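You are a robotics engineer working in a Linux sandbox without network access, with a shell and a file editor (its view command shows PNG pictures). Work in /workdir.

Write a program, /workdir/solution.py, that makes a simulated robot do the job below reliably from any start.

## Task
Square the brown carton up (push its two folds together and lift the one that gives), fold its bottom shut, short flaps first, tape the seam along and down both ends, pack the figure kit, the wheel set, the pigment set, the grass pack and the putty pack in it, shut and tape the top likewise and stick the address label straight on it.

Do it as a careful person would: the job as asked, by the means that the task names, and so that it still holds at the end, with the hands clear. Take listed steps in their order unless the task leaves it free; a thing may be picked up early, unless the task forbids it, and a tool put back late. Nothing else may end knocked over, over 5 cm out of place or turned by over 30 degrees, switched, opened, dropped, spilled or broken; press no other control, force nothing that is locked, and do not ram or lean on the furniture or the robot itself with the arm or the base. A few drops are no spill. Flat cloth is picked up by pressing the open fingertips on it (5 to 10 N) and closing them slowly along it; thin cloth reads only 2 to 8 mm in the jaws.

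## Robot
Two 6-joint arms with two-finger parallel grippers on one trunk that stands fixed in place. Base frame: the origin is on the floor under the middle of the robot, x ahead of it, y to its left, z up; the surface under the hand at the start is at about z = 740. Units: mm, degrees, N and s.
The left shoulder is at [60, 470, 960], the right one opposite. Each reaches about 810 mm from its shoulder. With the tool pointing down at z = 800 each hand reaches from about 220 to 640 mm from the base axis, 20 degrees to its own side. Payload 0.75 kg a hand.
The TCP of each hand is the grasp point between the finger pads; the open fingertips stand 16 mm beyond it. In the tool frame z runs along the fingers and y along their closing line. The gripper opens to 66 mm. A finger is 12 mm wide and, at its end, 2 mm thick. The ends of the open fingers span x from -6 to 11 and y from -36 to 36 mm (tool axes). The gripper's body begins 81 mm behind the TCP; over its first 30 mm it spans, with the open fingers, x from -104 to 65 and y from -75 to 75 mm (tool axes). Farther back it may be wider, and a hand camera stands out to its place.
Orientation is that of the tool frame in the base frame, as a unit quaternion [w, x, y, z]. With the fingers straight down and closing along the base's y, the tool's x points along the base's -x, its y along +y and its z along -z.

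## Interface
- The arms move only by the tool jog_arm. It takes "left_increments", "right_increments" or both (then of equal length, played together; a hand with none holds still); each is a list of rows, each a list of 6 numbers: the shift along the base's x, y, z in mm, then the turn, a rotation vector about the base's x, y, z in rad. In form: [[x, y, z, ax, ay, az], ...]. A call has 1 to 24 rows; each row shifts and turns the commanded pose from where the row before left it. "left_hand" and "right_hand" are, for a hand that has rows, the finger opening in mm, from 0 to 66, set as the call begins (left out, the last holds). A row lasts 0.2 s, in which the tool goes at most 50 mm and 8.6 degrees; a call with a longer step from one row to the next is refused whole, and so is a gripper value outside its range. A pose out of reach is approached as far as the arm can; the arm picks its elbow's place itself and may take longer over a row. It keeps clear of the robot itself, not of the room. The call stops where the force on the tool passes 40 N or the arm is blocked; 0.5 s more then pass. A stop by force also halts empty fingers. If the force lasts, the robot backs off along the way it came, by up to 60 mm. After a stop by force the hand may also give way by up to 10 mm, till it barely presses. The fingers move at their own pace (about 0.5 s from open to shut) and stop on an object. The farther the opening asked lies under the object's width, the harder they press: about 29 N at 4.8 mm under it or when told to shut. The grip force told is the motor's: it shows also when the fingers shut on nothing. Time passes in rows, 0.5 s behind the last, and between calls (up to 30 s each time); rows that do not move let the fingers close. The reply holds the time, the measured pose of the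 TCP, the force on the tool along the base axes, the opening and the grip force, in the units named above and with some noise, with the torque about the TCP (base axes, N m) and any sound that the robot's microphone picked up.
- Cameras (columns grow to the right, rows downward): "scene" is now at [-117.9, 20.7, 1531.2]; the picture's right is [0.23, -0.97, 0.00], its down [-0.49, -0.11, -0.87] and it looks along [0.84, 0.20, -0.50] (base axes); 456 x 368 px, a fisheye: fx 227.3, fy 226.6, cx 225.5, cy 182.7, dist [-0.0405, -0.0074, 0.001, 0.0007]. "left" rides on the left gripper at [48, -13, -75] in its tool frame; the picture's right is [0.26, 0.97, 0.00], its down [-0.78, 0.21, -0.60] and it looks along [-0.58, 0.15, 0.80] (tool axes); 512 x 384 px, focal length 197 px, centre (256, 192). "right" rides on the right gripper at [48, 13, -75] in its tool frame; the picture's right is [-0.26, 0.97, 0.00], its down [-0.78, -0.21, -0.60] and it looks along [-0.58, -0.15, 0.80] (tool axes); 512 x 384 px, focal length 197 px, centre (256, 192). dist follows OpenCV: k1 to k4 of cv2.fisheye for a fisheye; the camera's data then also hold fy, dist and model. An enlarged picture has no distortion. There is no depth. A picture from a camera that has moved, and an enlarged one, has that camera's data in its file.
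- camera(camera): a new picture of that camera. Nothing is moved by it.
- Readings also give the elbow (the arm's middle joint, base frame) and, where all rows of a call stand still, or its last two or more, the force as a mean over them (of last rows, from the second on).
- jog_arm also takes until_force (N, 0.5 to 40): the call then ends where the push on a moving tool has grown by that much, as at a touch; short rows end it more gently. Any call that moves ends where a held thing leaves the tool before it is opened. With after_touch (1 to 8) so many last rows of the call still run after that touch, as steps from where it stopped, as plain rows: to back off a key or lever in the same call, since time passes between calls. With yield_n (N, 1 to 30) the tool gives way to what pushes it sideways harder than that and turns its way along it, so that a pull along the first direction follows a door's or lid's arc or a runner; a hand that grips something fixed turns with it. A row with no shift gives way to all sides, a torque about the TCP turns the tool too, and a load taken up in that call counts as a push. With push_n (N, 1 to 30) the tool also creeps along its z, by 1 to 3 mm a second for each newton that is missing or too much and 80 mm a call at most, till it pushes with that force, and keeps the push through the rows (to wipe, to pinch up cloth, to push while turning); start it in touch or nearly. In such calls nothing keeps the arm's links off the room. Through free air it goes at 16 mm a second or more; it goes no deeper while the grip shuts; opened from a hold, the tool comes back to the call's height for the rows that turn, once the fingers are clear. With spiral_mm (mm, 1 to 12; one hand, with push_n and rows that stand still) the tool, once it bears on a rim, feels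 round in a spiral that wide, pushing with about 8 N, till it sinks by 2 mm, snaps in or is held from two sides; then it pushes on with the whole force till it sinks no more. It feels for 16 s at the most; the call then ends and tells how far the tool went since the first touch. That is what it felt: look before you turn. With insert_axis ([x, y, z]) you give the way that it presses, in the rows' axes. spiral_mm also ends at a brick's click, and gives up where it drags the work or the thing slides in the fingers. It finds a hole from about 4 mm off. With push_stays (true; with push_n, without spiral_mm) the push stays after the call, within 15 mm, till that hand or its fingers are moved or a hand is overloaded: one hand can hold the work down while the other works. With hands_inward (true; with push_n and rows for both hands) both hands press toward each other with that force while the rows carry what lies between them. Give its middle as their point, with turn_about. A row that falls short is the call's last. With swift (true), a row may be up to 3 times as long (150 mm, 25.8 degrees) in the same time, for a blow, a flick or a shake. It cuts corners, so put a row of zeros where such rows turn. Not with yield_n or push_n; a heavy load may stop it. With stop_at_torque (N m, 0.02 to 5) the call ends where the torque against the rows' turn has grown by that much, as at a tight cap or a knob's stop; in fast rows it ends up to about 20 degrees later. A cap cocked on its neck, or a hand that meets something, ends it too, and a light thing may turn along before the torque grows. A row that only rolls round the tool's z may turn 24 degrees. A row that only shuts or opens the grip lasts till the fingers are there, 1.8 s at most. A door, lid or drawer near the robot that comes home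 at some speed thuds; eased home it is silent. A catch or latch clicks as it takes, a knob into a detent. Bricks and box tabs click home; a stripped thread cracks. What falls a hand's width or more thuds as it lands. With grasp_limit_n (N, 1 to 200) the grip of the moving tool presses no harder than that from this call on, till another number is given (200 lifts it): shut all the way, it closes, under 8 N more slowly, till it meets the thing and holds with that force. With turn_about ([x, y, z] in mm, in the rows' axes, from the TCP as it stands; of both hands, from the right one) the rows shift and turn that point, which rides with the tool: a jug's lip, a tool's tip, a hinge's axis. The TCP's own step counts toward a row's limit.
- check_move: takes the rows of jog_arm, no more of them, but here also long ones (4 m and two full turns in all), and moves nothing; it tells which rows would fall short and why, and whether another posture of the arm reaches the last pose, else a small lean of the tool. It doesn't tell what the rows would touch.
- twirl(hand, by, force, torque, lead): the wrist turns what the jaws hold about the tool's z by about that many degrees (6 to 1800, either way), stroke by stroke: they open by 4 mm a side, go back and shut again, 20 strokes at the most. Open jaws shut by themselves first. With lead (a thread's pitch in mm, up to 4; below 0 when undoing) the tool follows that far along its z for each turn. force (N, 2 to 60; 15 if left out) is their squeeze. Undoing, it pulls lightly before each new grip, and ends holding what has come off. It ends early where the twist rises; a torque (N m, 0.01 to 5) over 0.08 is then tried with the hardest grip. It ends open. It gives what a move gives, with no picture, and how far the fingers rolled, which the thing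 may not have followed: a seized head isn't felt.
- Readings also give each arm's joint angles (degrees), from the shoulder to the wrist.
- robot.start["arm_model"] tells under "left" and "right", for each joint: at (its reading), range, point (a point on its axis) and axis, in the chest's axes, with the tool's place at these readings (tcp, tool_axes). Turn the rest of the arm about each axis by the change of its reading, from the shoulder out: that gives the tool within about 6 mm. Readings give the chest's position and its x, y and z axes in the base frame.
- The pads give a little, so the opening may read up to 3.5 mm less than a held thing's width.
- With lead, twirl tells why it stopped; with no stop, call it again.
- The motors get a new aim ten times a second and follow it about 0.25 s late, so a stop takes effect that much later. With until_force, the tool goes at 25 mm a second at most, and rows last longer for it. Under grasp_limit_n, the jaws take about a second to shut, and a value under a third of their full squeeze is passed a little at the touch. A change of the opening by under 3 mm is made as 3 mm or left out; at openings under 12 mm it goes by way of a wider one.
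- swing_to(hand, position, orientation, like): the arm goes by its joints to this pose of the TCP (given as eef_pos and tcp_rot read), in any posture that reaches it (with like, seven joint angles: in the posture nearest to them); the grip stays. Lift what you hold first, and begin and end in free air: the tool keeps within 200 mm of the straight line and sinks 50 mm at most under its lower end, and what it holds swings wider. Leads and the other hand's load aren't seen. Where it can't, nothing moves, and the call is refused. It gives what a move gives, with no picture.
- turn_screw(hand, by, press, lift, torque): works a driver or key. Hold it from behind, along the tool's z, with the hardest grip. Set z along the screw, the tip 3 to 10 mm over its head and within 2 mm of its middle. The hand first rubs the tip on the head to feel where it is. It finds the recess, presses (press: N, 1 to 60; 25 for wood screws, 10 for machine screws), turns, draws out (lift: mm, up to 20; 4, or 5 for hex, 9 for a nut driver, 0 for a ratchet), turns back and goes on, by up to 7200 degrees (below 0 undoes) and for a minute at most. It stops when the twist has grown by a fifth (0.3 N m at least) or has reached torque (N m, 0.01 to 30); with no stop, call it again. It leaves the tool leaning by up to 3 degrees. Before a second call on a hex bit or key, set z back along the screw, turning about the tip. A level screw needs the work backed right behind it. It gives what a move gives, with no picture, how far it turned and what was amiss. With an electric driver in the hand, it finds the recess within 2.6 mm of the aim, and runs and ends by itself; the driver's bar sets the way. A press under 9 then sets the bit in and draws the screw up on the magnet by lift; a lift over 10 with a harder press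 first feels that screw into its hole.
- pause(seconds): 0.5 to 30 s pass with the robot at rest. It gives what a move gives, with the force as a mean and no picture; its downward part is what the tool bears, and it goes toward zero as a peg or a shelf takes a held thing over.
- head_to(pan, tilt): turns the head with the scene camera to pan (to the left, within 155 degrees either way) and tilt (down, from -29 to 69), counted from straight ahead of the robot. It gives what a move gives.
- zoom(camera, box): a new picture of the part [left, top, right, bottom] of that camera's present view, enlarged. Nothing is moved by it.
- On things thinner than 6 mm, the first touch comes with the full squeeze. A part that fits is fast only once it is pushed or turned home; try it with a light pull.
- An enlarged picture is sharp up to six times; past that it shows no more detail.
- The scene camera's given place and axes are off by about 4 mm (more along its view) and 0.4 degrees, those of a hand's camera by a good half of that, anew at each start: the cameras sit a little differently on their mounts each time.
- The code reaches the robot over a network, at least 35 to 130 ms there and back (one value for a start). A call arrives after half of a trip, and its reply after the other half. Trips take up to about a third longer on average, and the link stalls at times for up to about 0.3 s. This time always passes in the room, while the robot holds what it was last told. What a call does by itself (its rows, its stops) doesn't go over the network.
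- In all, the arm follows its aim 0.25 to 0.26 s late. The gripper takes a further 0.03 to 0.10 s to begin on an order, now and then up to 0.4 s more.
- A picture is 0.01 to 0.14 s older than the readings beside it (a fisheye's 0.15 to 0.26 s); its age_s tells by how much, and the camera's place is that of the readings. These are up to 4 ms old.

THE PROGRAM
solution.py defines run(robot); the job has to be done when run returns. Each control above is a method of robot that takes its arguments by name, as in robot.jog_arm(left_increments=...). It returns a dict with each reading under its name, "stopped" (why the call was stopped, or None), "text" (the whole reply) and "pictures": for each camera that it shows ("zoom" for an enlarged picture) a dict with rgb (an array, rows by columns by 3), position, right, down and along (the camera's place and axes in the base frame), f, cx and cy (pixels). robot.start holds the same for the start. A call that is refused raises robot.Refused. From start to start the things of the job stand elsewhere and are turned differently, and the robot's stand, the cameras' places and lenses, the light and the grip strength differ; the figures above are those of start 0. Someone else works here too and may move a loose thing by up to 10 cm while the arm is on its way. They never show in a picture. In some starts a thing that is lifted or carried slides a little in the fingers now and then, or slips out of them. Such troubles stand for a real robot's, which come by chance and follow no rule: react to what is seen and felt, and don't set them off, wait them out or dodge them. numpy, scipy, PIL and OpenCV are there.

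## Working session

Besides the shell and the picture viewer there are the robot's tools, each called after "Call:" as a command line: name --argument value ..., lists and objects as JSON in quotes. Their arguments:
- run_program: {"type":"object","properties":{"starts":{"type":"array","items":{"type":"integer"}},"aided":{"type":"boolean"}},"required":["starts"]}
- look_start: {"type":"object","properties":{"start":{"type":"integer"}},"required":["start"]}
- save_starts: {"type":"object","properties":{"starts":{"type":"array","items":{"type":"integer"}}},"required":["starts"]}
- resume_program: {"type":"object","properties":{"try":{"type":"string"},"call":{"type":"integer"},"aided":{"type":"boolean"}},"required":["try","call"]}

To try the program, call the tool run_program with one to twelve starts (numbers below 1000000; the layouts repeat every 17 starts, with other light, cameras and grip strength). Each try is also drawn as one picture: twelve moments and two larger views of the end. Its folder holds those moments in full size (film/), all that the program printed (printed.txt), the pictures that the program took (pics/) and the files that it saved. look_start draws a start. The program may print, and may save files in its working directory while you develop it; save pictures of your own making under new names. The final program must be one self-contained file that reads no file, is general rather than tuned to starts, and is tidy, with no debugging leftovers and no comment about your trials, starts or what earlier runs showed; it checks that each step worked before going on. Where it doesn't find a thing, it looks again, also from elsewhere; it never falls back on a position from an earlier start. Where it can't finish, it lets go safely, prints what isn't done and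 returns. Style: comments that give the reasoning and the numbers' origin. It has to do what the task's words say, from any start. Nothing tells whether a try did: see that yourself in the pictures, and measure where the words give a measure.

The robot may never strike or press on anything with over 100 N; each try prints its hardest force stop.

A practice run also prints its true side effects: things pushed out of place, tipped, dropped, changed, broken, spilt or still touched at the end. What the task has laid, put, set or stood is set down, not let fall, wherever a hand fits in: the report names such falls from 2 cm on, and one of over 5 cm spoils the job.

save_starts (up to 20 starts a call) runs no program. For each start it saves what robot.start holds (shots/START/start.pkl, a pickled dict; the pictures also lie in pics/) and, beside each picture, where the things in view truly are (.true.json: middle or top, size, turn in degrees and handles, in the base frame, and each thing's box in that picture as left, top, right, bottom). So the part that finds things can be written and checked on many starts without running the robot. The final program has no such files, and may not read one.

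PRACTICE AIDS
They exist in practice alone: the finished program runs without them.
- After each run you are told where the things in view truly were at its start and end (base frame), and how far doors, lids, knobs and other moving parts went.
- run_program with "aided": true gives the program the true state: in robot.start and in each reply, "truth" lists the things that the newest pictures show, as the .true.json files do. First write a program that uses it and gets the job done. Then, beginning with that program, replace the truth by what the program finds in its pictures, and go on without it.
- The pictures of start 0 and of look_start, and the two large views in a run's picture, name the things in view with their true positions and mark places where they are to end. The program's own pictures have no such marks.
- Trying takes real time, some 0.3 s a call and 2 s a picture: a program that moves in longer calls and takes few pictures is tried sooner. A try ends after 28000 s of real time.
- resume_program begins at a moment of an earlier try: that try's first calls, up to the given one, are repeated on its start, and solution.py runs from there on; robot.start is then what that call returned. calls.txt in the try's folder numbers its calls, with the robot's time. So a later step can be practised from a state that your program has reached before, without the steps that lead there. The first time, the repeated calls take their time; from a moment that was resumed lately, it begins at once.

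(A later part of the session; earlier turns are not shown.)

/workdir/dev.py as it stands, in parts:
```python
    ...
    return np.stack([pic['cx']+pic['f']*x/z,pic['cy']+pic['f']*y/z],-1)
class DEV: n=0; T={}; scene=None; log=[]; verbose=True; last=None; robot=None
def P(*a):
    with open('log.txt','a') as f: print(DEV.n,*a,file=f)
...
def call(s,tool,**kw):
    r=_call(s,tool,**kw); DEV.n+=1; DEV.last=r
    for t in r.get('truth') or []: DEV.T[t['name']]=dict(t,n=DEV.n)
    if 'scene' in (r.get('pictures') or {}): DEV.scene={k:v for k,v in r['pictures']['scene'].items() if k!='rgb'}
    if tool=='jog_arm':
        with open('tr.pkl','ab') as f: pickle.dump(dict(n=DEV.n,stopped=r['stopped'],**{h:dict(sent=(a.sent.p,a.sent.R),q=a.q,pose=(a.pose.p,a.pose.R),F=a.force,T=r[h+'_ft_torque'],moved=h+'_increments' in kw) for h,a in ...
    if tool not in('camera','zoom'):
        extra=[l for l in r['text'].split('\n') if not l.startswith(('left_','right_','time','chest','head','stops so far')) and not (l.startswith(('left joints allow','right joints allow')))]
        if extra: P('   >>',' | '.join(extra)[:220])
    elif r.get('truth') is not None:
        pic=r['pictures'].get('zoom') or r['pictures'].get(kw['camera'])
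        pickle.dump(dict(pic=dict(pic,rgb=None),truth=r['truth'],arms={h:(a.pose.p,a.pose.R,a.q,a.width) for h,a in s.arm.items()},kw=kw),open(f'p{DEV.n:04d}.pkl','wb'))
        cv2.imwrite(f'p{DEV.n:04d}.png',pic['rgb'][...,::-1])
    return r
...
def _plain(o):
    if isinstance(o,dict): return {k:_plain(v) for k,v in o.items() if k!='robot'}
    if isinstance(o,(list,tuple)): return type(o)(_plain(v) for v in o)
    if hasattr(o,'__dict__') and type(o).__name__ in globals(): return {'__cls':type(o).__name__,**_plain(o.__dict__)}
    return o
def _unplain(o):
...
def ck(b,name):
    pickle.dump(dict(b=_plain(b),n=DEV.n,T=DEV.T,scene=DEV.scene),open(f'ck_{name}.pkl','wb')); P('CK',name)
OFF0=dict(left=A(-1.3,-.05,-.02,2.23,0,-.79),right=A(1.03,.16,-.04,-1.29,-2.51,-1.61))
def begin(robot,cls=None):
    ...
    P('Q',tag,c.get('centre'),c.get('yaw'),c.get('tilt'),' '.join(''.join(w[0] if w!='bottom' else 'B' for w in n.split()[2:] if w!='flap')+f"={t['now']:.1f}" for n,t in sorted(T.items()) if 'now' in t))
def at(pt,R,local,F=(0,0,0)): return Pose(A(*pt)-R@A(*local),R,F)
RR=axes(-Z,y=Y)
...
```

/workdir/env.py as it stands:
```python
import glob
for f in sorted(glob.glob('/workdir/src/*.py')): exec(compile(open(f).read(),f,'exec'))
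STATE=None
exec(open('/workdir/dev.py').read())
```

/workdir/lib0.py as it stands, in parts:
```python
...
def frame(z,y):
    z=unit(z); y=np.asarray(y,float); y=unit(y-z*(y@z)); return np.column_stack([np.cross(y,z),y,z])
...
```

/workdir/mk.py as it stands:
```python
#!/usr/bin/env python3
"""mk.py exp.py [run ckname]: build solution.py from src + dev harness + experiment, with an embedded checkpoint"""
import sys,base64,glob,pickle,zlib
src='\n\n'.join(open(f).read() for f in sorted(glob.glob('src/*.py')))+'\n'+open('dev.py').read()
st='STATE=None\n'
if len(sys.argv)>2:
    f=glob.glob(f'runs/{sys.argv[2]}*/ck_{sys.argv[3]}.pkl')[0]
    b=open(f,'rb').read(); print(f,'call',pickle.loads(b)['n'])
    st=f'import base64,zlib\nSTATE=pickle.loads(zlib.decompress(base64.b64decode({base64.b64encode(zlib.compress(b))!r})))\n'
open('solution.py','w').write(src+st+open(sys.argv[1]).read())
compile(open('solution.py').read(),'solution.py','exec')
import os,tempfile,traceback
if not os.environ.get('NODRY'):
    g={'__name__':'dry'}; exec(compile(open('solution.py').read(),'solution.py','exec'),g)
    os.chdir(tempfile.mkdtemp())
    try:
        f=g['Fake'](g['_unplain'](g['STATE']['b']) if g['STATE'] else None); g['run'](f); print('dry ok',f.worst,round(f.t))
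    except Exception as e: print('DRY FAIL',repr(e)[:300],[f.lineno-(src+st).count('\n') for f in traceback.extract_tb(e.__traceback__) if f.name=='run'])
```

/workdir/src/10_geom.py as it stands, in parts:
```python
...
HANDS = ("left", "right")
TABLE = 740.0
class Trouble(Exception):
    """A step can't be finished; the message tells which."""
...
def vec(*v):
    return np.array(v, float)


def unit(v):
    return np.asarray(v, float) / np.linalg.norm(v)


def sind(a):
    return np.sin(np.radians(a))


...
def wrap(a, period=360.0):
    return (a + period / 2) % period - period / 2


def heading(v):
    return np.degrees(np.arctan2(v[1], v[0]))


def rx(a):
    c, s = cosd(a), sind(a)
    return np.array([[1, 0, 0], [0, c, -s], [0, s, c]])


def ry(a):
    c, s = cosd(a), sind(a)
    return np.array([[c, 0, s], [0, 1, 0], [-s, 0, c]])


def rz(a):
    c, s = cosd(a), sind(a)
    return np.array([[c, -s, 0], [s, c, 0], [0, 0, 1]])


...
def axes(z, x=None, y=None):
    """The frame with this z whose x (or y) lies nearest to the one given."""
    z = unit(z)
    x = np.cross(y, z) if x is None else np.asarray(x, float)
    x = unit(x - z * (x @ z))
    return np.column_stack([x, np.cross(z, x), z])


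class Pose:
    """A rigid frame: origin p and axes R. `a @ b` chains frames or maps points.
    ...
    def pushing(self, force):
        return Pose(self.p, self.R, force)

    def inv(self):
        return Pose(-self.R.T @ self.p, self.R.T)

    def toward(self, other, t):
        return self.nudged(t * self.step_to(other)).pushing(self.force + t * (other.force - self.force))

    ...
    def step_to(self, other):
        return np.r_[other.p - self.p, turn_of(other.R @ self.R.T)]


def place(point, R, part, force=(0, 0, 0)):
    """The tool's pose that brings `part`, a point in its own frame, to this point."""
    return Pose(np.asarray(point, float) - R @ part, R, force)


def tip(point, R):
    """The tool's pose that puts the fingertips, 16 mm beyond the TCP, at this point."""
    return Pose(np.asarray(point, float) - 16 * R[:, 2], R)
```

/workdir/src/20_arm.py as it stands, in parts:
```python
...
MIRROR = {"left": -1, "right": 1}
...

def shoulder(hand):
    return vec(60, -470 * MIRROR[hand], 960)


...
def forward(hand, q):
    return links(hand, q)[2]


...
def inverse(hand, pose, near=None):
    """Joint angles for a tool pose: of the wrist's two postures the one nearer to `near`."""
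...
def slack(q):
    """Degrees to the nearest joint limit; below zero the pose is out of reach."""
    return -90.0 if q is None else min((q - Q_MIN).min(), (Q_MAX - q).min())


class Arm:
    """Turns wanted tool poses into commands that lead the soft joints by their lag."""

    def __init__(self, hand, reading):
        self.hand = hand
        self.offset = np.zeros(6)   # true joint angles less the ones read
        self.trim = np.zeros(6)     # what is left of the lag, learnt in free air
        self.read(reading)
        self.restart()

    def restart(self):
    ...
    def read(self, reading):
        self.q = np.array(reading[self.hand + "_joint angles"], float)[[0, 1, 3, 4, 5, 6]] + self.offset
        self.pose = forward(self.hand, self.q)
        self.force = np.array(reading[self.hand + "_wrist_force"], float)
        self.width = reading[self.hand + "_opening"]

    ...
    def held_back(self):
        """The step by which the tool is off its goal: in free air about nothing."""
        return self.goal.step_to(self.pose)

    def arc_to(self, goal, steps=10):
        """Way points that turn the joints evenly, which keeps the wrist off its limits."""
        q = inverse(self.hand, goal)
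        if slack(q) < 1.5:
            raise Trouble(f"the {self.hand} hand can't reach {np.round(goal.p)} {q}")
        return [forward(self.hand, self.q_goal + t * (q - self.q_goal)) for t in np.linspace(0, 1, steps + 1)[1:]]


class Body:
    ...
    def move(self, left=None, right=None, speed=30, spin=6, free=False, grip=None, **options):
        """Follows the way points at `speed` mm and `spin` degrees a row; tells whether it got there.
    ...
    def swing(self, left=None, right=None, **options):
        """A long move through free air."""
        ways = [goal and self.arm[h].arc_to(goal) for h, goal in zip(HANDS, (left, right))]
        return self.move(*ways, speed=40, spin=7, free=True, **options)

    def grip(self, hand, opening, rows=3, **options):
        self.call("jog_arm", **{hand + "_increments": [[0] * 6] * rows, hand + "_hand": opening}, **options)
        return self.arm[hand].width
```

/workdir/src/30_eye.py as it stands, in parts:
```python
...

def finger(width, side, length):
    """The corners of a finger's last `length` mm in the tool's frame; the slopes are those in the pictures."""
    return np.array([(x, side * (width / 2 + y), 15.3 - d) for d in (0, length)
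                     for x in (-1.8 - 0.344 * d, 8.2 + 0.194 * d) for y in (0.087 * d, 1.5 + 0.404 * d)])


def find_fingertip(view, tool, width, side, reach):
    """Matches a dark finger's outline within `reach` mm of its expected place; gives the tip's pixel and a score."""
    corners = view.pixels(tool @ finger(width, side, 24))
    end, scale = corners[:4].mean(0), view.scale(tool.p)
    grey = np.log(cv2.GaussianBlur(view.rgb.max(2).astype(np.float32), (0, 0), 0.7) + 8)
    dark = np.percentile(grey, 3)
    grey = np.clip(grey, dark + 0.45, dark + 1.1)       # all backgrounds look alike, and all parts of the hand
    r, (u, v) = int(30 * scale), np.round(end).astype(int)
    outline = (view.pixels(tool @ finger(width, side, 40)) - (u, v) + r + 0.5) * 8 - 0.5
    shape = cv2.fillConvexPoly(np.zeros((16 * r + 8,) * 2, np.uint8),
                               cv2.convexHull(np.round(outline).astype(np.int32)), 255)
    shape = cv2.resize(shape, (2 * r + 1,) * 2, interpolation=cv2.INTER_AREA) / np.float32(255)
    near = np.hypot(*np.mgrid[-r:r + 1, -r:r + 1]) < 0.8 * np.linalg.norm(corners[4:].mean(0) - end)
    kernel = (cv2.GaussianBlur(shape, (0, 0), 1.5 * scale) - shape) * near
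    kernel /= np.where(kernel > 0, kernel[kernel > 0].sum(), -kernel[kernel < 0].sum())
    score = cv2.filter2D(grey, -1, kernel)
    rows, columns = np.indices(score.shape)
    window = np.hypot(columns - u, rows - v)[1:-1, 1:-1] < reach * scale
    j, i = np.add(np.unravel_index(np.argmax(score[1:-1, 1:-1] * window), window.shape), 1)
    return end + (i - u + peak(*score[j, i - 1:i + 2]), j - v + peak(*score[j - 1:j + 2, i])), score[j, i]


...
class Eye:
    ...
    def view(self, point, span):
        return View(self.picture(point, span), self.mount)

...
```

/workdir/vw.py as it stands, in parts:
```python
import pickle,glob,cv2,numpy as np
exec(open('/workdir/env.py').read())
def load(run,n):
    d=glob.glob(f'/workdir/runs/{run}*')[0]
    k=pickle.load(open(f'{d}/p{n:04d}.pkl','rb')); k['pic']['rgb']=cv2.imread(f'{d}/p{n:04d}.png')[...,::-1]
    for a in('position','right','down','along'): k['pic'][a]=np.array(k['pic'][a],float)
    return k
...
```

View /workdir/v/a.png

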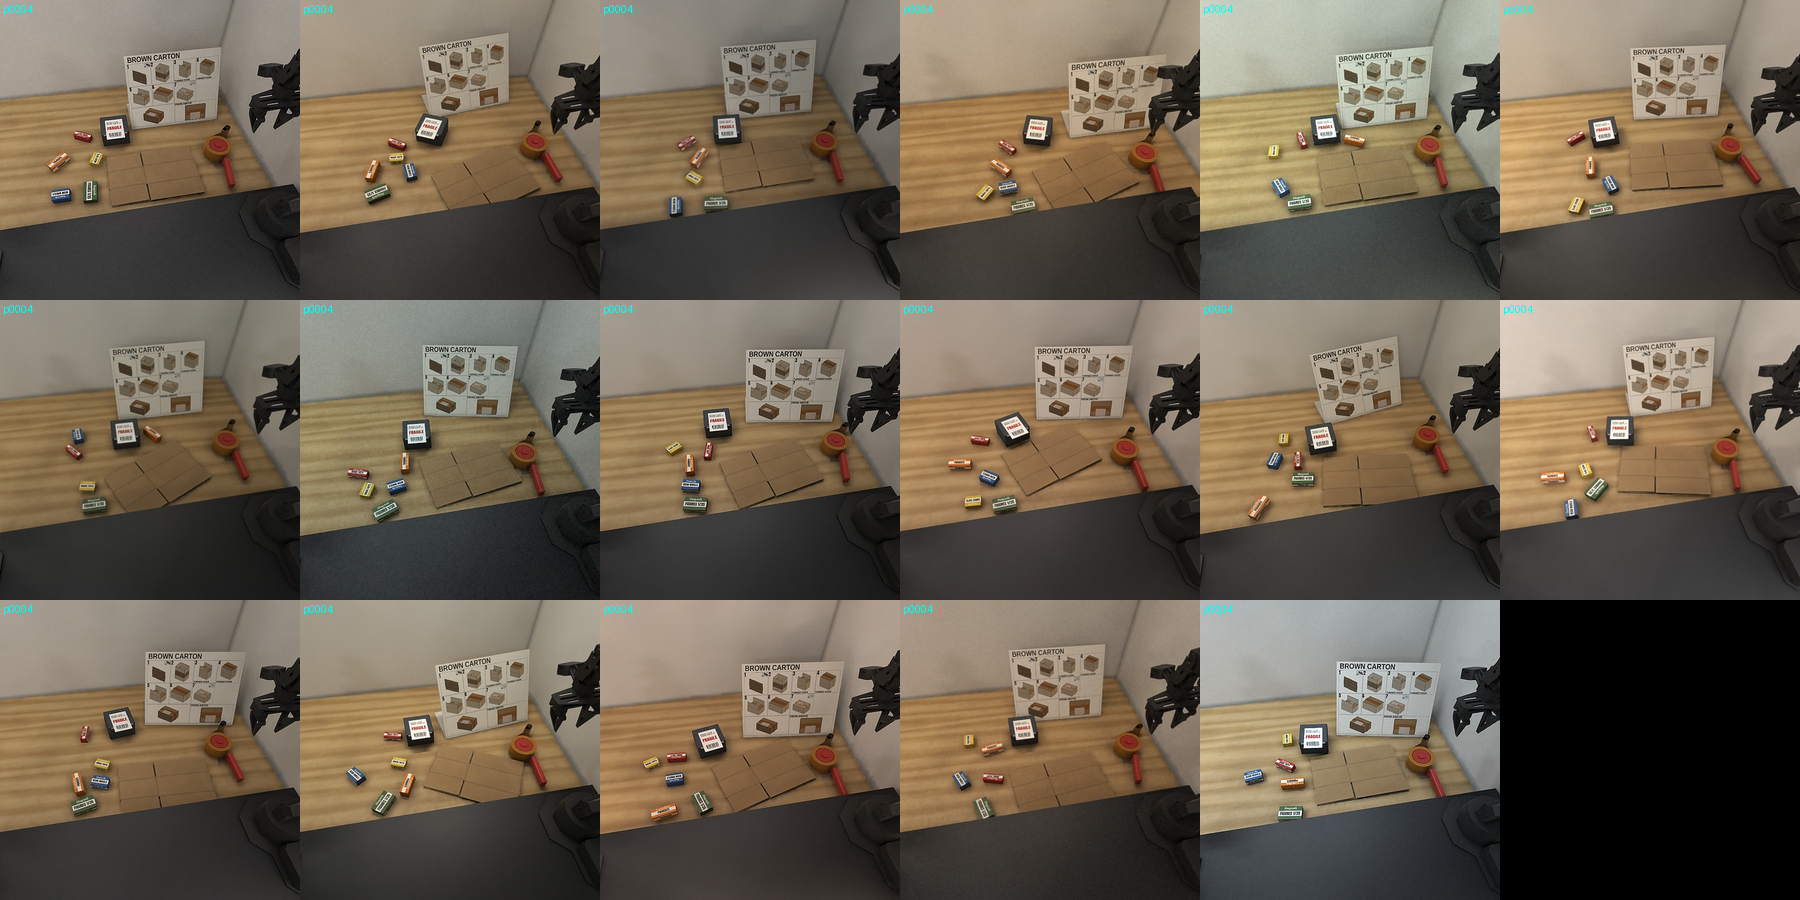

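```bash
cd /workdir && python3 - <<'E'
import re
p='src/10_geom.py'; s=open(p).read()
s=s.replace('''def place(point, R, part, force=(0, 0, 0)):
    """The tool's pose that brings `part`, a point in its own frame, to this point."""
    return Pose(np.asarray(point, float) - R @ part, R, force)


def tip(point, R):
    """The tool's pose that puts the fingertips, 16 mm beyond the TCP, at this point."""
    return Pose(np.asarray(point, float) - 16 * R[:, 2], R)
''','''def flat_pose(x, y, z, yaw=0.0):
    return Pose((x, y, z), rz(yaw))


def yaw_of(pose):
    return heading(pose.R[:, 0])


def agree(a, b, mm, degrees):
    step = a.step_to(b)
    return np.linalg.norm(step[:3]) <= mm and np.linalg.norm(step[3:]) <= degrees


def lattice(*ranges, n=3):
    """Points that fill a box, n to a side."""
    return np.stack(np.meshgrid(*[np.linspace(a, b, n) for a, b in ranges], indexing="ij"), -1).reshape(-1, len(ranges))


def gap(points, frame, low, high):
    """The least distance of the points from the box between the corners `low` and `high` of this frame."""
    points = frame.inv() @ points
    return np.linalg.norm(points - np.clip(points, low, high), axis=1).min()
''')
open(p,'w').write(s)
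p='src/20_arm.py'; s=open(p).read()
s=s.replace('''

def shoulder(hand):''','''DOWN = axes(-Z, y=Y)
TIP = vec(3.2, 0, 15.3)                                 # midway between the fingers' ends, in the tool's frame
REST = {hand: Pose((290, -340 * m, 1040), DOWN) for hand, m in MIRROR.items()}      # the work is then in full view
# The hand's plate and its two cameras in the tool's frame, as the pictures show them.
HAND_BODY = np.vstack([lattice((-18, 18), (-72, 72), (-95, -68), n=5), lattice((40, 60), (-23, 23), (-87, -67)),
                       lattice((-105, -55), (-22, 22), (-130, -85))])


def finger(width, side, length):
    """The corners of a finger's last `length` mm in the tool's frame; the slopes are those in the pictures."""
    return np.array([(x, side * (width / 2 + y), 15.3 - d) for d in (0, length)
                     for x in (-1.8 - 0.344 * d, 8.2 + 0.194 * d) for y in (0.087 * d, 1.5 + 0.404 * d)])


def place(point, R, part=TIP, force=(0, 0, 0)):
    """The tool's pose that brings `part`, a point in its own frame, to this point."""
    return Pose(np.asarray(point, float) - R @ part, R, force)


def shoulder(hand):''')
s=s.replace('''

class Arm:''','''

def at_ease(hand, pose):
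    """Whether the arm gets there with its elbow bent and its wrist off the straight, where it would whirl."""
    q = inverse(hand, pose)
    return slack(q) > 5 and q[2] > 36 and q[4] > 15


class Arm:''')
s=s.replace('''        """Way points that turn the joints evenly, which keeps the wrist off its limits."""''','''        """Way points that turn the joints evenly, which keeps the wrist off its limits, and that never dip."""''')
s=s.replace('''        return [forward(self.hand, self.q_goal + t * (q - self.q_goal)) for t in np.linspace(0, 1, steps + 1)[1:]]
''','''        way = []
        for t in np.linspace(0, 1, steps + 1)[1:]:
            pose = forward(self.hand, self.q_goal + t * (q - self.q_goal))
            way.append(pose + max(0, self.goal.toward(goal, t).p[2] - pose.p[2]) * Z)
        return way
''')
s=s.replace('''    def grip(self, hand, opening''','''    def rest(self, hands=HANDS):
        self.swing(**{hand: REST[hand] for hand in hands})

    def grip(self, hand, opening''')
open(p,'w').write(s)
p='src/30_eye.py'; s=open(p).read()
a=s.index('def finger(width'); b=s.index('def find_fingertip')
s=s[:a]+s[b:]
open(p,'w').write(s)
E
cat > src/50_packs.py <<'E'
# ---------------------------------------------------------------- handling the packs

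# A pack's frame lies in the middle of its top, x along its length.
PACKS = {"figure kit": (84, 52, 26), "wheel set": (66, 44, 30), "pigment set": (88, 34, 34),
         "grass pack": (58, 42, 24), "putty pack": (78, 30, 28)}
# Where packs wait while the carton is made: left of all that work, and far enough apart for the fingers.
WAITING = [(545, 610), (425, 560), (545, 490), (425, 440), (545, 370), (425, 680)]
HAND_OVER = (300, 150)              # both hands reach this spot
PACK_GRIP = 12                      # N: holds a pack of 100 g many times over and doesn't crush it
PACKING_PITCH = 14                  # the hand's rear camera then passes above the carton's rim
HOVER = 80                          # from this height the hand doesn't hide the pack


def pack_opening(name):
    return min(66, PACKS[name][1] + 18)


def pack_grip(name, flip, pitch, roll):
    """The tool's pose in the pack's frame. The tips go 13 mm deep, or less where the lower one would meet the table."""
    depth = min(13, PACKS[name][2] - 3 - (pack_opening(name) / 2 + 1.5) * abs(sind(roll)))
    return place(-depth * Z, rz(flip) @ rx(roll) @ ry(-pitch) @ DOWN)


def obstacles(name, packs, label):
    """Boxes (frame, low corner, high corner) that a hand at this pack has to keep off."""
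    boxes = [(pose, np.multiply(PACKS[other], (-0.5, -0.5, -1)), np.multiply(PACKS[other], (0.5, 0.5, 0)))
             for other, pose in packs.items() if other != name]
    feeder = (label, (-57, -60, -75), (86, 60, 0))
    trunk = (Pose(), (-999, -999, 0), (176 + 16, 999, 833 + 16))       # the robot itself keeps 25 mm off its plate
    leaflet = (Pose(), (max(550, packs[name].p[0] + 60), -999, 0), (999, -60, 1100))
    return boxes + [feeder, trunk, leaflet]


def choose_grip(name, packs, label):
    """The hand and the grip (flip, pitch, roll) that reach this pack with the least slant and the most room.

    Pitch is about the closing line and keeps the pads flat on the pack, so it costs less than roll.
    """
    boxes, options = obstacles(name, packs, label), []
    outline = np.vstack([HAND_BODY] + [finger(pack_opening(name), s, d) for s in (1, -1) for d in (12, 25, 40, 60)])
    for grip in itertools.product((0, 180), (PACKING_PITCH, 0, 22, 30, 38, -14, -22, -30, -38),
                                  (0, 8, -8, 14, -14, 19, -19, 24, -24)):
        local = pack_grip(name, *grip)
        tool = packs[name] @ local
        bite = -(local @ TIP)[2] - PACKS[name][1] / 2 * abs(np.tan(np.radians(grip[2])))     # of the upper finger
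        for hand in HANDS:
            if bite > 4 and at_ease(hand, tool) and at_ease(hand, tool + HOVER * Z):
                room = min(gap(tool @ outline, *box) for box in boxes)
                cost = abs(grip[2]) + 0.3 * abs(grip[1] - PACKING_PITCH) + 0.03 * abs(inverse(hand, tool)[5])
                options.append((cost + 5 * max(0, 12 - room) + 50 * (hand == "right"), hand, grip))
    if not options:
        raise Trouble(f"the {name} lies out of reach")
    return min(options)[1:]


def holds_pack(body, hand, name):
    return PACKS[name][1] - 8 < body.arm[hand].width < PACKS[name][1] + 6


def pick_pack(body, eye, name, packs, hand, grip):
    """Takes the pack and lifts it over its neighbours; False, with the hand free again, if it wasn't there."""
    arm, local = body.arm[hand], pack_grip(name, *grip)
    body.swing(**{hand: packs[name] @ local + HOVER * Z}, grip={hand: pack_opening(name)})
    pack = find_pack(eye, name, packs[name])
    if pack is None or not agree(pack, packs[name], 10, 10):
        return False
    tool = pack @ local
    body.move(**{hand: tool + 25 * Z}, speed=20, free=True)
    if body.move(**{hand: tool}, speed=8) and arm.held_back()[2] < 5:
        body.grip(hand, 0, rows=8, grasp_limit_n=PACK_GRIP)
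        if holds_pack(body, hand, name) and body.move(**{hand: tool + 52 * Z}, speed=15) and holds_pack(body, hand, name):
            return True
    release(body, hand, pack_opening(name), HOVER * Z)
    return False


def release(body, hand, opening, way_out):
    body.grip(hand, opening, grasp_limit_n=200)
    body.move(**{hand: body.arm[hand].goal.pushing(0 * Z) + way_out}, speed=20)


def set_aside(body, eye, name, packs, label):
    """Moves one pack to a free waiting place or, from the right hand's side, to where the left can take it."""
    hand, (flip, pitch, roll) = choose_grip(name, packs, label)
    others = [pose.p[:2] for other, pose in packs.items() if other != name]
    spots = [s for s in (WAITING if hand == "left" else [HAND_OVER]) if all(np.hypot(*(s - p)) > 90 for p in others)]
    local = pack_grip(name, 0, pitch, 0)        # once it is lifted, a pack lies square between the pads
    turns = sorted(range(-165, 181, 15), key=abs)
    ends = [flat_pose(*s, TABLE + PACKS[name][2], yaw) @ local for s in spots for yaw in turns]
    end = next((e for e in ends if at_ease(hand, e) and at_ease(hand, e + HOVER * Z)), None)
    if end is None:
        raise Trouble(f"there is no free place for the {name}")
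    if not pick_pack(body, eye, name, packs, hand, (flip, pitch, roll)):
        return
    lifted = body.arm[hand].goal
    if lifted.p[0] > 450 and lifted.p[1] < 200:     # first back from the label feeder
        body.swing(**{hand: lifted + 70 * unit((shoulder(hand) - lifted.p) * (1, 1, 0))})
    if body.swing(**{hand: end + 52 * Z}) and holds_pack(body, hand, name):
        body.move(**{hand: [end + 12 * Z]}, speed=15, free=True)
        body.move(**{hand: end}, speed=5)
    release(body, hand, pack_opening(name), HOVER * Z)


def clear_packs(body, eye):
    """Squaring and turning the carton need the whole middle of the table, so the packs wait at the side."""
    label = find_label(eye)
    for _ in range(12):
        body.rest()
        packs = find_packs(eye, PACKS)
        astray = [name for name, pose in packs.items() if pose.p[1] < 340]
        if not astray:
            return
        set_aside(body, eye, max(astray, key=lambda name: packs[name].p[1]), packs, label)
    raise Trouble("the packs can't be moved out of the carton's way")
E
sed -i '1i import itertools\n' src/10_geom.py
cat > stubs.py <<'E'
# ======== truth stubs ========
def _t(name): return DEV.T[name]
def _top(t,near=0):
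    return flat_pose(t['centre'][0],t['centre'][1],t['foot_top_z'][1],near+wrap(t['yaw']-near,180))
def t_find_packs(eye,names):
    eye.view(vec(450,250,TABLE),900)
    return {n:_top(_t(n)) for n in names}
def t_find_pack(eye,name,guess):
    eye.view(guess.p,300); return _top(_t(name),yaw_of(guess))
def t_find_label(eye):
    eye.view(vec(585,-40,815),400); t=_t('address label'); return flat_pose(*t['centre'],wrap(t['yaw']+90,180))
def use_stubs(*skip):
    g=globals()
    for k in list(g):
        if k.startswith('t_') and k[2:] not in skip: g[k[2:]]=g[k]
def drive(robot,steps):
    """runs the steps, with a checkpoint behind each"""
    b=begin(robot)
    if STATE is None or 'eye' not in STATE: eye=Eye(b)
    else: eye=_unplain(STATE['eye']); eye.body=b
    DEV.eye=eye; DEV.scene=eye.lens
    for s in steps:
        name=getattr(s,'__name__','x')
        try: s(b,eye)
        except Trouble as e:
            import traceback
            P('TROUBLE',name,e,[f'{f.name}:{f.lineno}' for f in traceback.extract_tb(e.__traceback__)][1:]); ck(b,'fail'); return
        ck(b,name)
def calibrate(b,eye):
    eye.calibrate(); P('cal',eye.fit,b.arm['left'].offset,b.arm['right'].offset,Pose().step_to(eye.mount))
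E
python3 - <<'E'
p='/workdir/dev.py'; s=open(p).read()
s=s.replace("if k!='robot'}","if k not in('robot','body')}")
s=s.replace("pickle.dump(dict(b=_plain(b),n=DEV.n,T=DEV.T,scene=DEV.scene),open(f'ck_{name}.pkl','wb')); P('CK',name)",
"pickle.dump(dict(b=_plain(b),n=DEV.n,T=DEV.T,scene=DEV.scene,**({'eye':_plain(DEV.eye)} if DEV.eye else {})),open(f'ck_{name}.pkl','wb')); P('CK',name,'t=%.0f'%(DEV.last or {}).get('time',0))")
s=s.replace("robot=None\n","robot=None; eye=None\n",1)
s=s.replace("kw=kw),open(f'p{DEV.n:04d}.pkl','wb'))","kw=kw,mount=DEV.eye and (DEV.eye.mount.p,DEV.eye.mount.R),tag=[f.name for f in __import__('traceback').extract_stack()][-6:-1]),open(f'p{DEV.n:04d}.pkl','wb'))")
s=s.replace("F=a.force,T=r[h+'_ft_torque']","F=a.force,drag=a.drag,trim=a.trim,goal=(a.goal.p,a.goal.R,a.goal.force),w=a.width,T=r[h+'_ft_torque']")
s=s.replace("def at(pt,R,local","def tip(point,R): return Pose(np.asarray(point,float)-16*R[:,2],R)\ndef at(pt,R,local")
s=s.replace("if k!='rgb'}\n    if tool=='jog_arm'","if k!='rgb'}\n    if tool=='jog_arm'")
open(p,'w').write(s)
p='/workdir/mk.py'; s=open(p).read()
s=s.replace("open('dev.py').read()\n","open('dev.py').read()+open('stubs.py').read()\n")
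s=s.replace("if not os.environ.get('NODRY')","if os.environ.get('DRY')")
open(p,'w').write(s)
p='/workdir/env.py'; s=open(p).read()
s+="exec(open('/workdir/stubs.py').read())\n"
open(p,'w').write(s)
E
cat > t.py <<'E'
exec(open('env.py').read())
import time
for s in range(17):
    T=pickle.load(open(glob.glob(f'runs/02[78]_start{s}')[0]+'/T.pkl','rb'))
    packs={n:_top(T[n]) for n in PACKS}; t=T['address label']; label=flat_pose(*t['centre'],wrap(t['yaw']+90,180))
    o=[]; t0=time.time()
    for n in sorted(PACKS,key=lambda n:-packs[n].p[1]):
        try:
            h,g=choose_grip(n,packs,label); tool=packs[n]@pack_grip(n,*g)
            outline = np.vstack([HAND_BODY] + [finger(pack_opening(n), s, d) for s in (1, -1) for d in (12, 25, 40, 60)])
            local=pack_grip(n,0,g[1],0)
            yaw=next((y for y in sorted(range(-165,181,15),key=abs) if at_ease(h,flat_pose(*(WAITING[len(o)] if h=='left' else HAND_OVER),766,y)@local) and at_ease(h,flat_pose(*(WAITING[len(o)] if h=='left' else HAND_OVER),846,y)@local)),None)
            o.append(f'{n[:3]} {h[0]} {g[1]},{g[2]} r{min(gap(tool@outline,*b) for b in obstacles(n,packs,label)):.0f} q{inverse(h,tool)[5]:.0f} y{yaw}')
        except Trouble as e: o.append(str(e))
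        del packs[n]
    print(s,' | '.join(o),'%.1f'%(time.time()-t0))
E
python3 t.py
```

```text
0 pig l 14,0 r96 q-29 y0 | whe l 14,0 r56 q-76 y0 | put l 14,19 r68 q-103 y0 | fig l 14,0 r45 q72 y0 | gra l 14,0 r52 q25 y0 0.2
1 pig l 14,0 r49 q30 y0 | fig l 14,0 r56 q-40 y0 | gra l 14,0 r18 q-62 y0 | put l 14,19 r57 q-100 y0 | whe l 14,0 r95 q71 y0 0.1
2 whe l 14,0 r28 q-141 y0 | put l 14,0 r43 q-29 y0 | gra l 14,0 r14 q-99 y0 | pig l 14,0 r68 q11 y0 | fig l 22,-14 r10 q-65 y0 0.2
3 gra l 14,0 r23 q16 y0 | pig l 14,0 r50 q-100 y0 | whe l 14,0 r28 q-40 y0 | put l 14,-24 r26 q101 y0 | fig l 14,0 r0 q-25 y0 0.2
4 gra l 14,0 r73 q34 y0 | whe l 14,0 r54 q93 y0 | fig l 14,-8 r17 q-53 y0 | put l 22,-19 r13 q62 y30 | pig r 22,-8 r12 q-45 yNone 0.2
5 gra l 14,0 r12 q-158 y0 | put l 22,0 r46 q-40 y-15 | pig l 14,0 r56 q53 y0 | fig l 14,0 r0 q-38 y0 | whe l 14,0 r74 q90 y0 0.2
6 put l 14,0 r34 q82 y0 | whe l 30,0 r76 q56 y-15 | gra l 14,0 r23 q-73 y0 | fig l 14,-8 r12 q-57 y0 | pig r 30,0 r12 q-10 y45 0.2
7 put l 14,0 r39 q-96 y0 | gra l 14,0 r39 q36 y0 | fig l 14,8 r15 q164 y0 | whe l 14,0 r36 q-38 y0 | pig l 14,0 r48 q50 y0 0.2
8 gra l 14,0 r36 q-32 y0 | whe l 14,0 r14 q-70 y0 | pig l 14,0 r37 q55 y0 | fig l 14,-8 r13 q-64 y0 | put l 22,0 r42 q43 y0 0.2
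9 pig l 14,0 r89 q-85 y0 | gra l 14,0 r24 q-67 y0 | put l 14,14 r60 q-90 y0 | whe l 14,0 r73 q-94 y0 | fig l 14,-14 r12 q-49 y0 0.2
10 pig l 0,0 r29 q13 y0 | whe l 14,0 r44 q15 y0 | gra l 22,0 r39 q33 y0 | put l 30,0 r13 q73 y-30 | fig l 14,0 r46 q-63 y0 0.1
11 pig l 14,0 r93 q-86 y0 | whe l 14,0 r26 q-138 y0 | gra l 14,0 r44 q73 y0 | put l 38,-14 r12 q80 y15 | fig l 14,0 r60 q20 y0 0.1
12 pig l 14,0 r16 q76 y0 | fig l 14,-8 r12 q-49 y0 | put l 30,0 r49 q33 y-30 | whe l 14,0 r27 q-73 y0 | gra l 14,0 r57 q-81 y0 0.2
13 whe l 14,0 r87 q92 y0 | fig l 0,0 r28 q20 y0 | put l 14,24 r44 q-80 y0 | gra l 14,0 r23 q-80 y0 | pig l 14,0 r67 q44 y0 0.2
14 gra l 14,0 r58 q-60 y0 | pig l 22,8 r12 q154 y-15 | whe l 14,0 r60 q-68 y0 | put l 14,0 r64 q-74 y0 | fig l 14,0 r28 q-116 y0 0.2
15 whe l 14,0 r42 q86 y0 | gra l 14,0 r42 q32 y0 | fig l 14,0 r21 q-122 y0 | put l 14,0 r78 q-72 y0 | pig l 14,0 r69 q-46 y0 0.2
16 whe l 14,0 r87 q-73 y0 | put l 14,0 r28 q-98 y0 | fig l 30,-14 r5 q-99 y-30 | gra l 22,-8 r11 q38 y30 | pig l 14,0 r72 q-61 y0 0.2
```

```bash
cd /workdir && python3 - <<'E'
p='src/10_geom.py'; s=open(p).read()
a=s.index('def gap(')
s=s[:a]+'''def gap(points, frame, low, high):
    """How near the points come to the box between the corners `low` and `high` of this frame; below zero inside."""
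    points = frame.inv() @ points
    beyond = np.maximum(low - points, points - high)
    return (np.linalg.norm(np.maximum(beyond, 0), axis=1) + np.minimum(beyond.max(1), 0)).min()
'''
open(p,'w').write(s)
p='src/50_packs.py'; s=open(p).read()
s=s.replace('HAND_OVER = (300, 150)              # both hands reach this spot','HAND_OVER = [(300, 150), (275, 125)]        # both hands reach these')
s=s.replace('[HAND_OVER]','HAND_OVER')
open(p,'w').write(s)
E
sed -i "s/else HAND_OVER)/else HAND_OVER[1])/g" t.py; python3 t.py | grep -E "^(2|3|4|5|16) "
cat > e1.py <<'E'
def run(robot):
    use_stubs(); drive(robot,[calibrate,clear_packs])
E
python3 mk.py e1.py
```

```text
2 whe l 14,0 r28 q-141 y0 | put l 14,0 r43 q-29 y0 | gra l 14,0 r14 q-99 y0 | pig l 14,0 r68 q11 y0 | fig l 22,-14 r10 q-65 y0 0.2
3 gra l 14,0 r23 q16 y0 | pig l 14,0 r50 q-100 y0 | whe l 14,0 r28 q-40 y0 | put l 14,-24 r26 q101 y0 | fig l 0,-14 r2 q-29 y0 0.2
4 gra l 14,0 r73 q34 y0 | whe l 14,0 r54 q93 y0 | fig l 14,-8 r17 q-53 y0 | put l 22,-19 r13 q62 y30 | pig r 22,-8 r12 q-45 y30 0.2
5 gra l 14,0 r12 q-158 y0 | put l 22,0 r46 q-40 y-15 | pig l 14,0 r56 q53 y0 | fig l 0,-14 r2 q-38 y0 | whe l 14,0 r74 q90 y0 0.2
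16 whe l 14,0 r87 q-73 y0 | put l 14,0 r28 q-98 y0 | fig l 30,-14 r5 q-99 y-30 | gra l 22,-8 r11 q38 y30 | pig l 14,0 r72 q-61 y0 0.2
```

Call:
run_program --starts '[3,4]' --aided true

```text
start 3: the program ran to its end; ended at 153 s after 95 calls; force stops 0; side effects: none; picture: runs/067_start3/film.png
truly, at the start (base frame, mm): brown carton middle [318.0, -208.0, 742.0], turned -73.0 degrees; figure kit middle [243.0, -14.0, 753.0], turned -87.0 degrees; brown carton inside top [280.0, -219.0, 818.0], turned -73.0 degrees; wheel set middle [332.0, 34.0, 755.0], turned -87.0 degrees; pigment set middle [432.0, 53.0, 757.0], turned -138.0 degrees; grass pack middle [325.0, 122.0, 752.0], turned -43.0 degrees; putty pack middle [542.0, 16.0, 754.0], turned -139.0 degrees; address label middle [568.0, -120.0, 815.0], turned -108.0 degrees; brown carton back top flap middle [441.0, -327.0, 751.0], turned to 0.0 degrees (shut 90.0, open 0.0); brown carton back wall middle [361.0, -351.0, 751.0], turned to 178.0 degrees (shut 90.0, open 0.0); brown carton left top flap middle [384.0, -151.0, 748.0], turned to 0.0 degrees (shut 90.0, open 0.0); brown carton left wall middle [308.0, -174.0, 748.0], turned to 2.0 degrees (shut 90.0, open 0.0); brown carton back bottom flap middle [280.0, -375.0, 751.0], turned to 0.0 degrees (shut 90.0, open 0.0); carton leaflet middle [656.0, -482.0, 873.0], turned -90.0 degrees; brown carton front top flap middle [398.0, -184.0, 742.0], turned to 0.0 degrees (shut 90.0, open 0.0); red tape gun middle [347.0, -544.0, 769.0], turned -10.0 degrees
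truly, at the end (base frame, mm): brown carton middle [318.0, -208.0, 742.0], turned -73.0 degrees; figure kit middle [549.0, 369.0, 753.0], turned 2.0 degrees; brown carton inside top [280.0, -219.0, 818.0], turned -73.0 degrees; wheel set middle [549.0, 485.0, 755.0], turned 1.0 degrees; pigment set middle [424.0, 557.0, 757.0], turned 1.0 degrees; grass pack middle [551.0, 604.0, 752.0], turned 1.0 degrees; putty pack middle [436.0, 439.0, 754.0], turned -178.0 degrees; address label middle [568.0, -120.0, 815.0], turned -108.0 degrees; brown carton back bottom flap middle [280.0, -375.0, 751.0], turned to 0.0 degrees (shut 90.0, open 0.0); brown carton back wall middle [361.0, -351.0, 751.0], turned to 178.0 degrees (shut 90.0, open 0.0); brown carton front bottom flap middle [237.0, -232.0, 742.0], turned to 0.0 degrees (shut 90.0, open 0.0); brown carton back top flap middle [441.0, -327.0, 751.0], turned to 0.0 degrees (shut 90.0, open 0.0); brown carton left bottom flap middle [231.0, -197.0, 748.0], turned to 0.0 degrees (shut 90.0, open 0.0); brown carton left wall middle [308.0, -174.0, 748.0], turned to 2.0 degrees (shut 90.0, open 0.0); red tape gun middle [347.0, -544.0, 769.0], turned -10.0 degrees; brown carton front top flap middle [398.0, -184.0, 742.0], turned to 0.0 degrees (shut 90.0, open 0.0)
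truly, parts that move: brown carton back top flap turns from 90 (shut) to 0 (open) degrees: 0 at the start, 0 to 0 on the way, 0 at the end; brown carton back wall turns from 90 (shut) to 0 (open) degrees: 178 at the start, 178 to 178 on the way, 178 at the end; brown carton left top flap turns from 90 (shut) to 0 (open) degrees: 0 at the start, 0 to 0 on the way, 0 at the end; brown carton left wall turns from 90 (shut) to 0 (open) degrees: 2 at the start, 2 to 2 on the way, 2 at the end; brown carton back bottom flap turns from 90 (shut) to 0 (open) degrees: 0 at the start, 0 to 0 on the way, 0 at the end; brown carton front top flap turns from 90 (shut) to 0 (open) degrees: 0 at the start, 0 to 0 on the way, 0 at the end; brown carton left bottom flap turns from 90 (shut) to 0 (open) degrees: 0 at the start, 0 to 0 on the way, 0 at the end; brown carton front bottom flap turns from 90 (shut) to 0 (open) degrees: 0 at the start, 0 to 0 on the way, 0 at the end

start 4: the program ran to its end; ended at 192 s after 112 calls; force stops 0; side effects: none; picture: runs/067_start4/film.png
truly, at the start (base frame, mm): brown carton middle [365.0, -115.0, 742.0], turned -90.0 degrees; figure kit middle [270.0, 82.0, 753.0], turned -90.0 degrees; brown carton inside top [325.0, -115.0, 818.0], turned -90.0 degrees; wheel set middle [349.0, 150.0, 755.0], turned -156.0 degrees; pigment set middle [540.0, -181.0, 757.0], turned 63.0 degrees; grass pack middle [538.0, 175.0, 752.0], turned -6.0 degrees; putty pack middle [584.0, 51.0, 754.0], turned 12.0 degrees; address label middle [580.0, -60.0, 815.0], turned -90.0 degrees; brown carton left wall middle [365.0, -80.0, 748.0], turned to 2.0 degrees (shut 90.0, open 0.0); brown carton left bottom flap middle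 [285.0, -80.0, 748.0], turned to 0.0 degrees (shut 90.0, open 0.0); brown carton left top flap middle [445.0, -80.0, 748.0], turned to 0.0 degrees (shut 90.0, open 0.0); brown carton back wall middle [365.0, -265.0, 751.0], turned to 178.0 degrees (shut 90.0, open 0.0); brown carton front bottom flap middle [281.0, -115.0, 742.0], turned to 0.0 degrees (shut 90.0, open 0.0); brown carton back bottom flap middle [281.0, -265.0, 751.0], turned to 0.0 degrees (shut 90.0, open 0.0); brown carton back top flap middle [449.0, -265.0, 751.0], turned to 0.0 degrees (shut 90.0, open 0.0); brown carton front top flap middle [449.0, -115.0, 742.0], turned to 0.0 degrees (shut 90.0, open 0.0)
truly, at the end (base frame, mm): brown carton middle [365.0, -115.0, 742.0], turned -90.0 degrees; figure kit middle [549.0, 493.0, 753.0], turned 0.0 degrees; brown carton inside top [325.0, -115.0, 818.0], turned -90.0 degrees; wheel set middle [428.0, 563.0, 755.0], turned -180.0 degrees; pigment set middle [551.0, 372.0, 757.0], turned 180.0 degrees; grass pack middle [546.0, 613.0, 752.0], turned 0.0 degrees; putty pack middle [427.0, 443.0, 754.0], turned 31.0 degrees; address label middle [580.0, -60.0, 815.0], turned -90.0 degrees; brown carton back bottom flap middle [281.0, -265.0, 751.0], turned to 0.0 degrees (shut 90.0, open 0.0); brown carton back wall middle [365.0, -265.0, 751.0], turned to 178.0 degrees (shut 90.0, open 0.0); red tape gun middle [394.0, -483.0, 769.0], turned -10.0 degrees; brown carton back top flap middle [449.0, -265.0, 751.0], turned to 0.0 degrees (shut 90.0, open 0.0); brown carton front bottom flap middle [281.0, -115.0, 742.0], turned to 0.0 degrees (shut 90.0, open 0.0); brown carton left bottom flap middle [285.0, -80.0, 748.0], turned to 0.0 degrees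 (shut 90.0, open 0.0); brown carton left wall middle [365.0, -80.0, 748.0], turned to 2.0 degrees (shut 90.0, open 0.0); brown carton front top flap middle [449.0, -115.0, 742.0], turned to 0.0 degrees (shut 90.0, open 0.0)
truly, parts that move: brown carton left wall turns from 90 (shut) to 0 (open) degrees: 2 at the start, 2 to 2 on the way, 2 at the end; brown carton left bottom flap turns from 90 (shut) to 0 (open) degrees: 0 at the start, 0 to 0 on the way, 0 at the end; brown carton left top flap turns from 90 (shut) to 0 (open) degrees: 0 at the start, 0 to 0 on the way, 0 at the end; brown carton back wall turns from 90 (shut) to 0 (open) degrees: 178 at the start, 178 to 178 on the way, 178 at the end; brown carton front bottom flap turns from 90 (shut) to 0 (open) degrees: 0 at the start, 0 to 0 on the way, 0 at the end; brown carton back bottom flap turns from 90 (shut) to 0 (open) degrees: 0 at the start, 0 to 0 on the way, 0 at the end; brown carton back top flap turns from 90 (shut) to 0 (open) degrees: 0 at the start, 0 to 0 on the way, 0 at the end; brown carton front top flap turns from 90 (shut) to 0 (open) degrees: 0 at the start, 0 to 0 on the way, 0 at the end
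```

```bash
cd /workdir && cat runs/067_start3/log.txt | cut -c1-150 | grep -v "^[0-9]* r " | tail -75; grep -E "cal |>>" runs/067_start4/log.txt
```

```text
3 l [330 165 946] e [ 0.8 -0.7 -3. ] [0 0 0] F [ 9 -9  1] o 66.0 q [43 12 98 12 70 68]
6 l [378 275 867] e [1.1 1.2 0.9] [0 0 0] F [ 1 -1  4] o 66.0 q [ 28  12 114   9  52  80]
9 l [254 400 942] e [ 0.2 -0.7  0.4] [0 0 0] F [ 7 -1  0] o 66.0 q [ -1 -30 144  24  63  57]
12 l [247 379 965] e [0.  0.1 1. ] [0 0 0] F [-4  2 -4] o 66.0 q [ 26 -29 136   0  69  84]
15 l [235 362 860] e [-0.6  0.1  0.9] [0 0 0] F [1 0 6] o 66.0 q [ 23 -18 152  14  40  90]
18 l [417 220 846] e [ 0.5  2.2 -1.5] [0 0 0] F [-9  2  2] o 66.0 q [ 17  30 101  49  65  71]
21 l [316 123 942] e [-0.4 -1.2  0.8] [0 0 0] F [ 9 -5 -3] o 66.0 q [ 35   6 125  78  44  55]
24 l [293 400 867] e [ 0.1 -0.5 -1.4] [0 0 0] F [ 8  0 -5] o 66.0 q [-12  -5 146  47  53 -15]
26 cal (27, np.float64(0.7734622136020128)) [-1.7  0.5 -0.3  2.7  1.6 -0.7] [ 0.9  0.2  0.1 -1.4 -0.9 -1.1] [-1.  -1.   5.8  0.   0.4 -0.5]
26 CK calibrate t=0
28 l [ 289  340 1042] e [-1.5  0.2  2.2] [0 0 0] F [ 2  0 -5] o 66.0 q [ 30 -18 112   0  86  30]
30 l [324 121 847] e [-0.5 -1.1  0. ] [ 0  0 -1] F [-4  7  2] o 60.1 q [ 54  19 109  -5  38  14]
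32 l [325 123 793] e [0.1 0.8 0.9] [0 0 0] F [ 2 -1  4] o 60.1 q [ 54  25 111  -6  30  16]
33 l [324 124 766] e [-1.   1.2 -1.1] [0 0 0] F [1 0 4] o 60.1 q [ 54  29 112  -7  26  17]
34 l grip 0 -> 40.8
35 l [324 121 815] e [-0.3 -1.5 -3.6] [0 1 0] F [ 0  0 -8] o 40.8 q [ 54  23 110  -4  34  14]
36 l [546 614 818] e [ 1.4  3.6 -0.9] [0 0 0] F [-10  -3   2] o 40.8 q [-18  33  91   7  43 -22]
37 l [543 610 777] e [-1.5  0.4 -1.5] [0 0 1] F [1 1 4] o 40.8 q [-18  37  93   7  37 -22]
38 l [543 609 766] e [-1.3 -0.7 -0.4] [0 0 0] F [0 0 6] o 40.8 q [-18  38  93   8  35 -23]
39 l grip 60 -> 59.8
40 l [542 610 841] e [-2.5 -0.2 -5.2] [0 0 0] F [ 1  0 -7] o 59.8 q [-18  30  92   6  46 -21]
41 l [ 292  339 1039] e [ 2.3 -0.9 -1. ] [0 0 0] F [ 7 -4  2] o 59.8 q [ 29 -18 112   0  85  29]
43 l [430  49 856] e [-2.4 -4.5 -0.3] [0 0 0] F [-12  12   0] o 51.7 q [ 44  49  52  14  80 -97]
45 l [428  52 803] e [-4.3 -1.3  1.2] [0 0 0] F [ 1 -1  4] o 51.7 q [ 44  53  56  15  73 -99]
46 l [429  54 775] e [-3.   0.2 -2.1] [0 0 0] F [-6  6  4] o 51.7 q [  43   56   56   15   71 -100]
47 l grip 0 -> 33.3
48 l [430  53 820] e [-2.  -0.7 -8.3] [1 1 0] F [ 2 -2 -8] o 33.3 q [ 43  52  53  14  77 -98]
49 l [426 561 824] e [ 1.9  0.7 -4.4] [0 1 0] F [10  3 -5] o 33.3 q [-16  13 124   6  30 -21]
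50 l [423 560 790] e [-1.1  0.2  0.9] [0 0 0] F [ 1 -1  4] o 33.3 q [-16  18 126  10  23 -24]
51 l [424 560 778] e [-0.3  0.3  0.9] [0 0 0] F [-4 -1  7] o 33.3 q [-16  20 126  11  21 -26]
52 l grip 52 -> 52.3
53 l [424 561 856] e [ 0.   0.8 -0.6] [0 0 0] F [ 1  1 -7] o 52.3 q [-16   8 123   7  35 -21]
54 l [ 293  341 1043] e [3.3 1.1 3. ] [0 0 0] F [ 1  0 -5] o 52.3 q [ 29 -18 112   0  86  29]
56 l [332  32 853] e [-0.4 -2.8  0.1] [0 0 0] F [-5  8  2] o 62.1 q [ 55  31  86   9  51 -37]
58 l [330  33 799] e [-1.9 -1.1  1.4] [0 0 0] F [ 1 -2  4] o 62.1 q [ 55  36  89  11  43 -39]
59 l [331  34 773] e [-1.2 -0.2  0.8] [0 0 0] F [ 1 -1  4] o 62.1 q [ 55  39  89  11  40 -40]
60 l grip 0 -> 42.9
61 l [329  37 821] e [-3.3  2.2 -3.2] [1 0 0] F [ 0 -2 -8] o 42.9 q [ 55  34  88  10  47 -38]
62 l [540 492 820] e [-3.9  1.7 -4.4] [0 1 0] F [13  0 -5] o 42.9 q [-3 28 99  0 40 -3]
63 l [545 491 786] e [1.1 0.8 1.6] [0 0 0] F [ 2 -1  3] o 42.9 q [-3 33 99  1 34 -3]
64 l [547 490 778] e [2.1 0.3 5.2] [ 0 -1  0] F [-4 -1 12] o 42.9 q [-3 34 99  2 33 -5]
65 l grip 62 -> 61.9
66 l [544 491 852] e [-0.2  0.9 -1. ] [0 0 0] F [ 1  0 -8] o 61.9 q [-3 25 97  1 44 -4]
67 l [ 294  343 1040] e [4.1 3.  0.4] [0 0 0] F [ 7 -4  2] o 61.9 q [ 28 -18 112   0  85  28]
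69 l [535  18 853] e [-2.6 -2.1  4.2] [0 0 0] F [-12  14   1] o 47.8 q [ 48  54  47 -16  56  98]
71 l [537  19 795] e [-0.5 -1.2  0.6] [0 0 0] F [ 0 -1  4] o 47.8 q [ 47  59  49 -18  49 100]
72 l [535  20 766] e [-2.3  0.1 -2.9] [1 0 0] F [-11  13   4] o 47.8 q [ 47  62  49 -18  47 101]
73 l grip 0 -> 33.0
74 l [534  20 814] e [-3.4 -0.6 -7.3] [0 1 0] F [ 7 -8 -7] o 31.7 q [ 47  57  48 -17  52  99]
75 l [487  71 811] e [  0.4   2.1 -10. ] [1 1 0] F [ 11 -12  -6] o 31.7 q [ 48  42  78 -22  38 106]
76 l [425 441 824] e [0.2 0.8 1.6] [0 0 0] F [ 9 -2 -5] o 31.7 q [  5  11 127  -2  27   7]
77 l [424 442 785] e [-0.8  1.8  1.9] [0 0 0] F [ 2 -1  4] o 31.7 q [  5  18 128  -3  20   8]
78 l [423 443 770] e [-1.3  2.6 -0.3] [0 0 0] F [-4  1  5] o 29.1 q [  5  20 128  -5  18  10]
79 l grip 48 -> 48.1
80 l [427 440 851] e [ 2.6 -0.3  0.5] [0 0 0] F [ 0  0 -7] o 48.1 q [  5   8 125  -2  33   7]
81 l [ 292  338 1041] e [ 1.7 -2.2  1.1] [0 0 0] F [ 1  0 -5] o 48.1 q [ 30 -18 112   0  85  29]
83 l [243 -18 850] e [-3.5 -1.   2.1] [0 0 0] F [-6 12  1] o 66.0 q [ 64  44  63  13  78 -26]
85 l [246 -18 792] e [-1.2 -0.6 -1.2] [0 0 0] F [ 0 -1  4] o 66.0 q [ 64  49  66  14  71 -28]
86 l [246 -17 769] e [-0.6  0.4  0.7] [0 0 0] F [ 0 -2  3] o 66.0 q [ 64  51  66  14  69 -29]
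87 l grip 0 -> 52.3
88 l [246 -16 812] e [-0.5  1.3 -7.7] [1 0 0] F [ 0 -2 -7] o 52.3 q [ 64  47  65  13  75 -27]
89 l [551 376 814] e [ 3.2  6.4 -6.4] [0 1 0] F [16 -4 -4] o 52.3 q [11 39 78  0 63 11]
90 l [551 374 784] e [3.1 3.7 4. ] [0 0 1] F [ 2 -1  4] o 52.3 q [11 42 80  0 58 12]
91 l [549 373 772] e [1.3 3.2 3.8] [0 0 0] F [-8  2  8] o 52.3 q [11 43 81  0 56 12]
92 l grip 66 -> 66.0
93 l [547 369 846] e [-0.8 -0.5 -2.4] [0 0 0] F [ 1  0 -7] o 66.0 q [12 36 78  0 66 12]
94 l [ 292  337 1043] e [ 2.  -2.6  3.2] [ 0  0 -1] F [ 7 -4  1] o 66.0 q [ 30 -18 112   0  86  29]
95 CK clear_packs t=0
26 cal (31, np.float64(0.8089296537628878)) [-1.1  0.1  0.1  3.5  0.6 -3.2] [ 0.5  0.5  0.2 -1.6 -0.3  4. ] [ 1.9 -2.8  2.3 -0.5 -0.3 -0.3]
```

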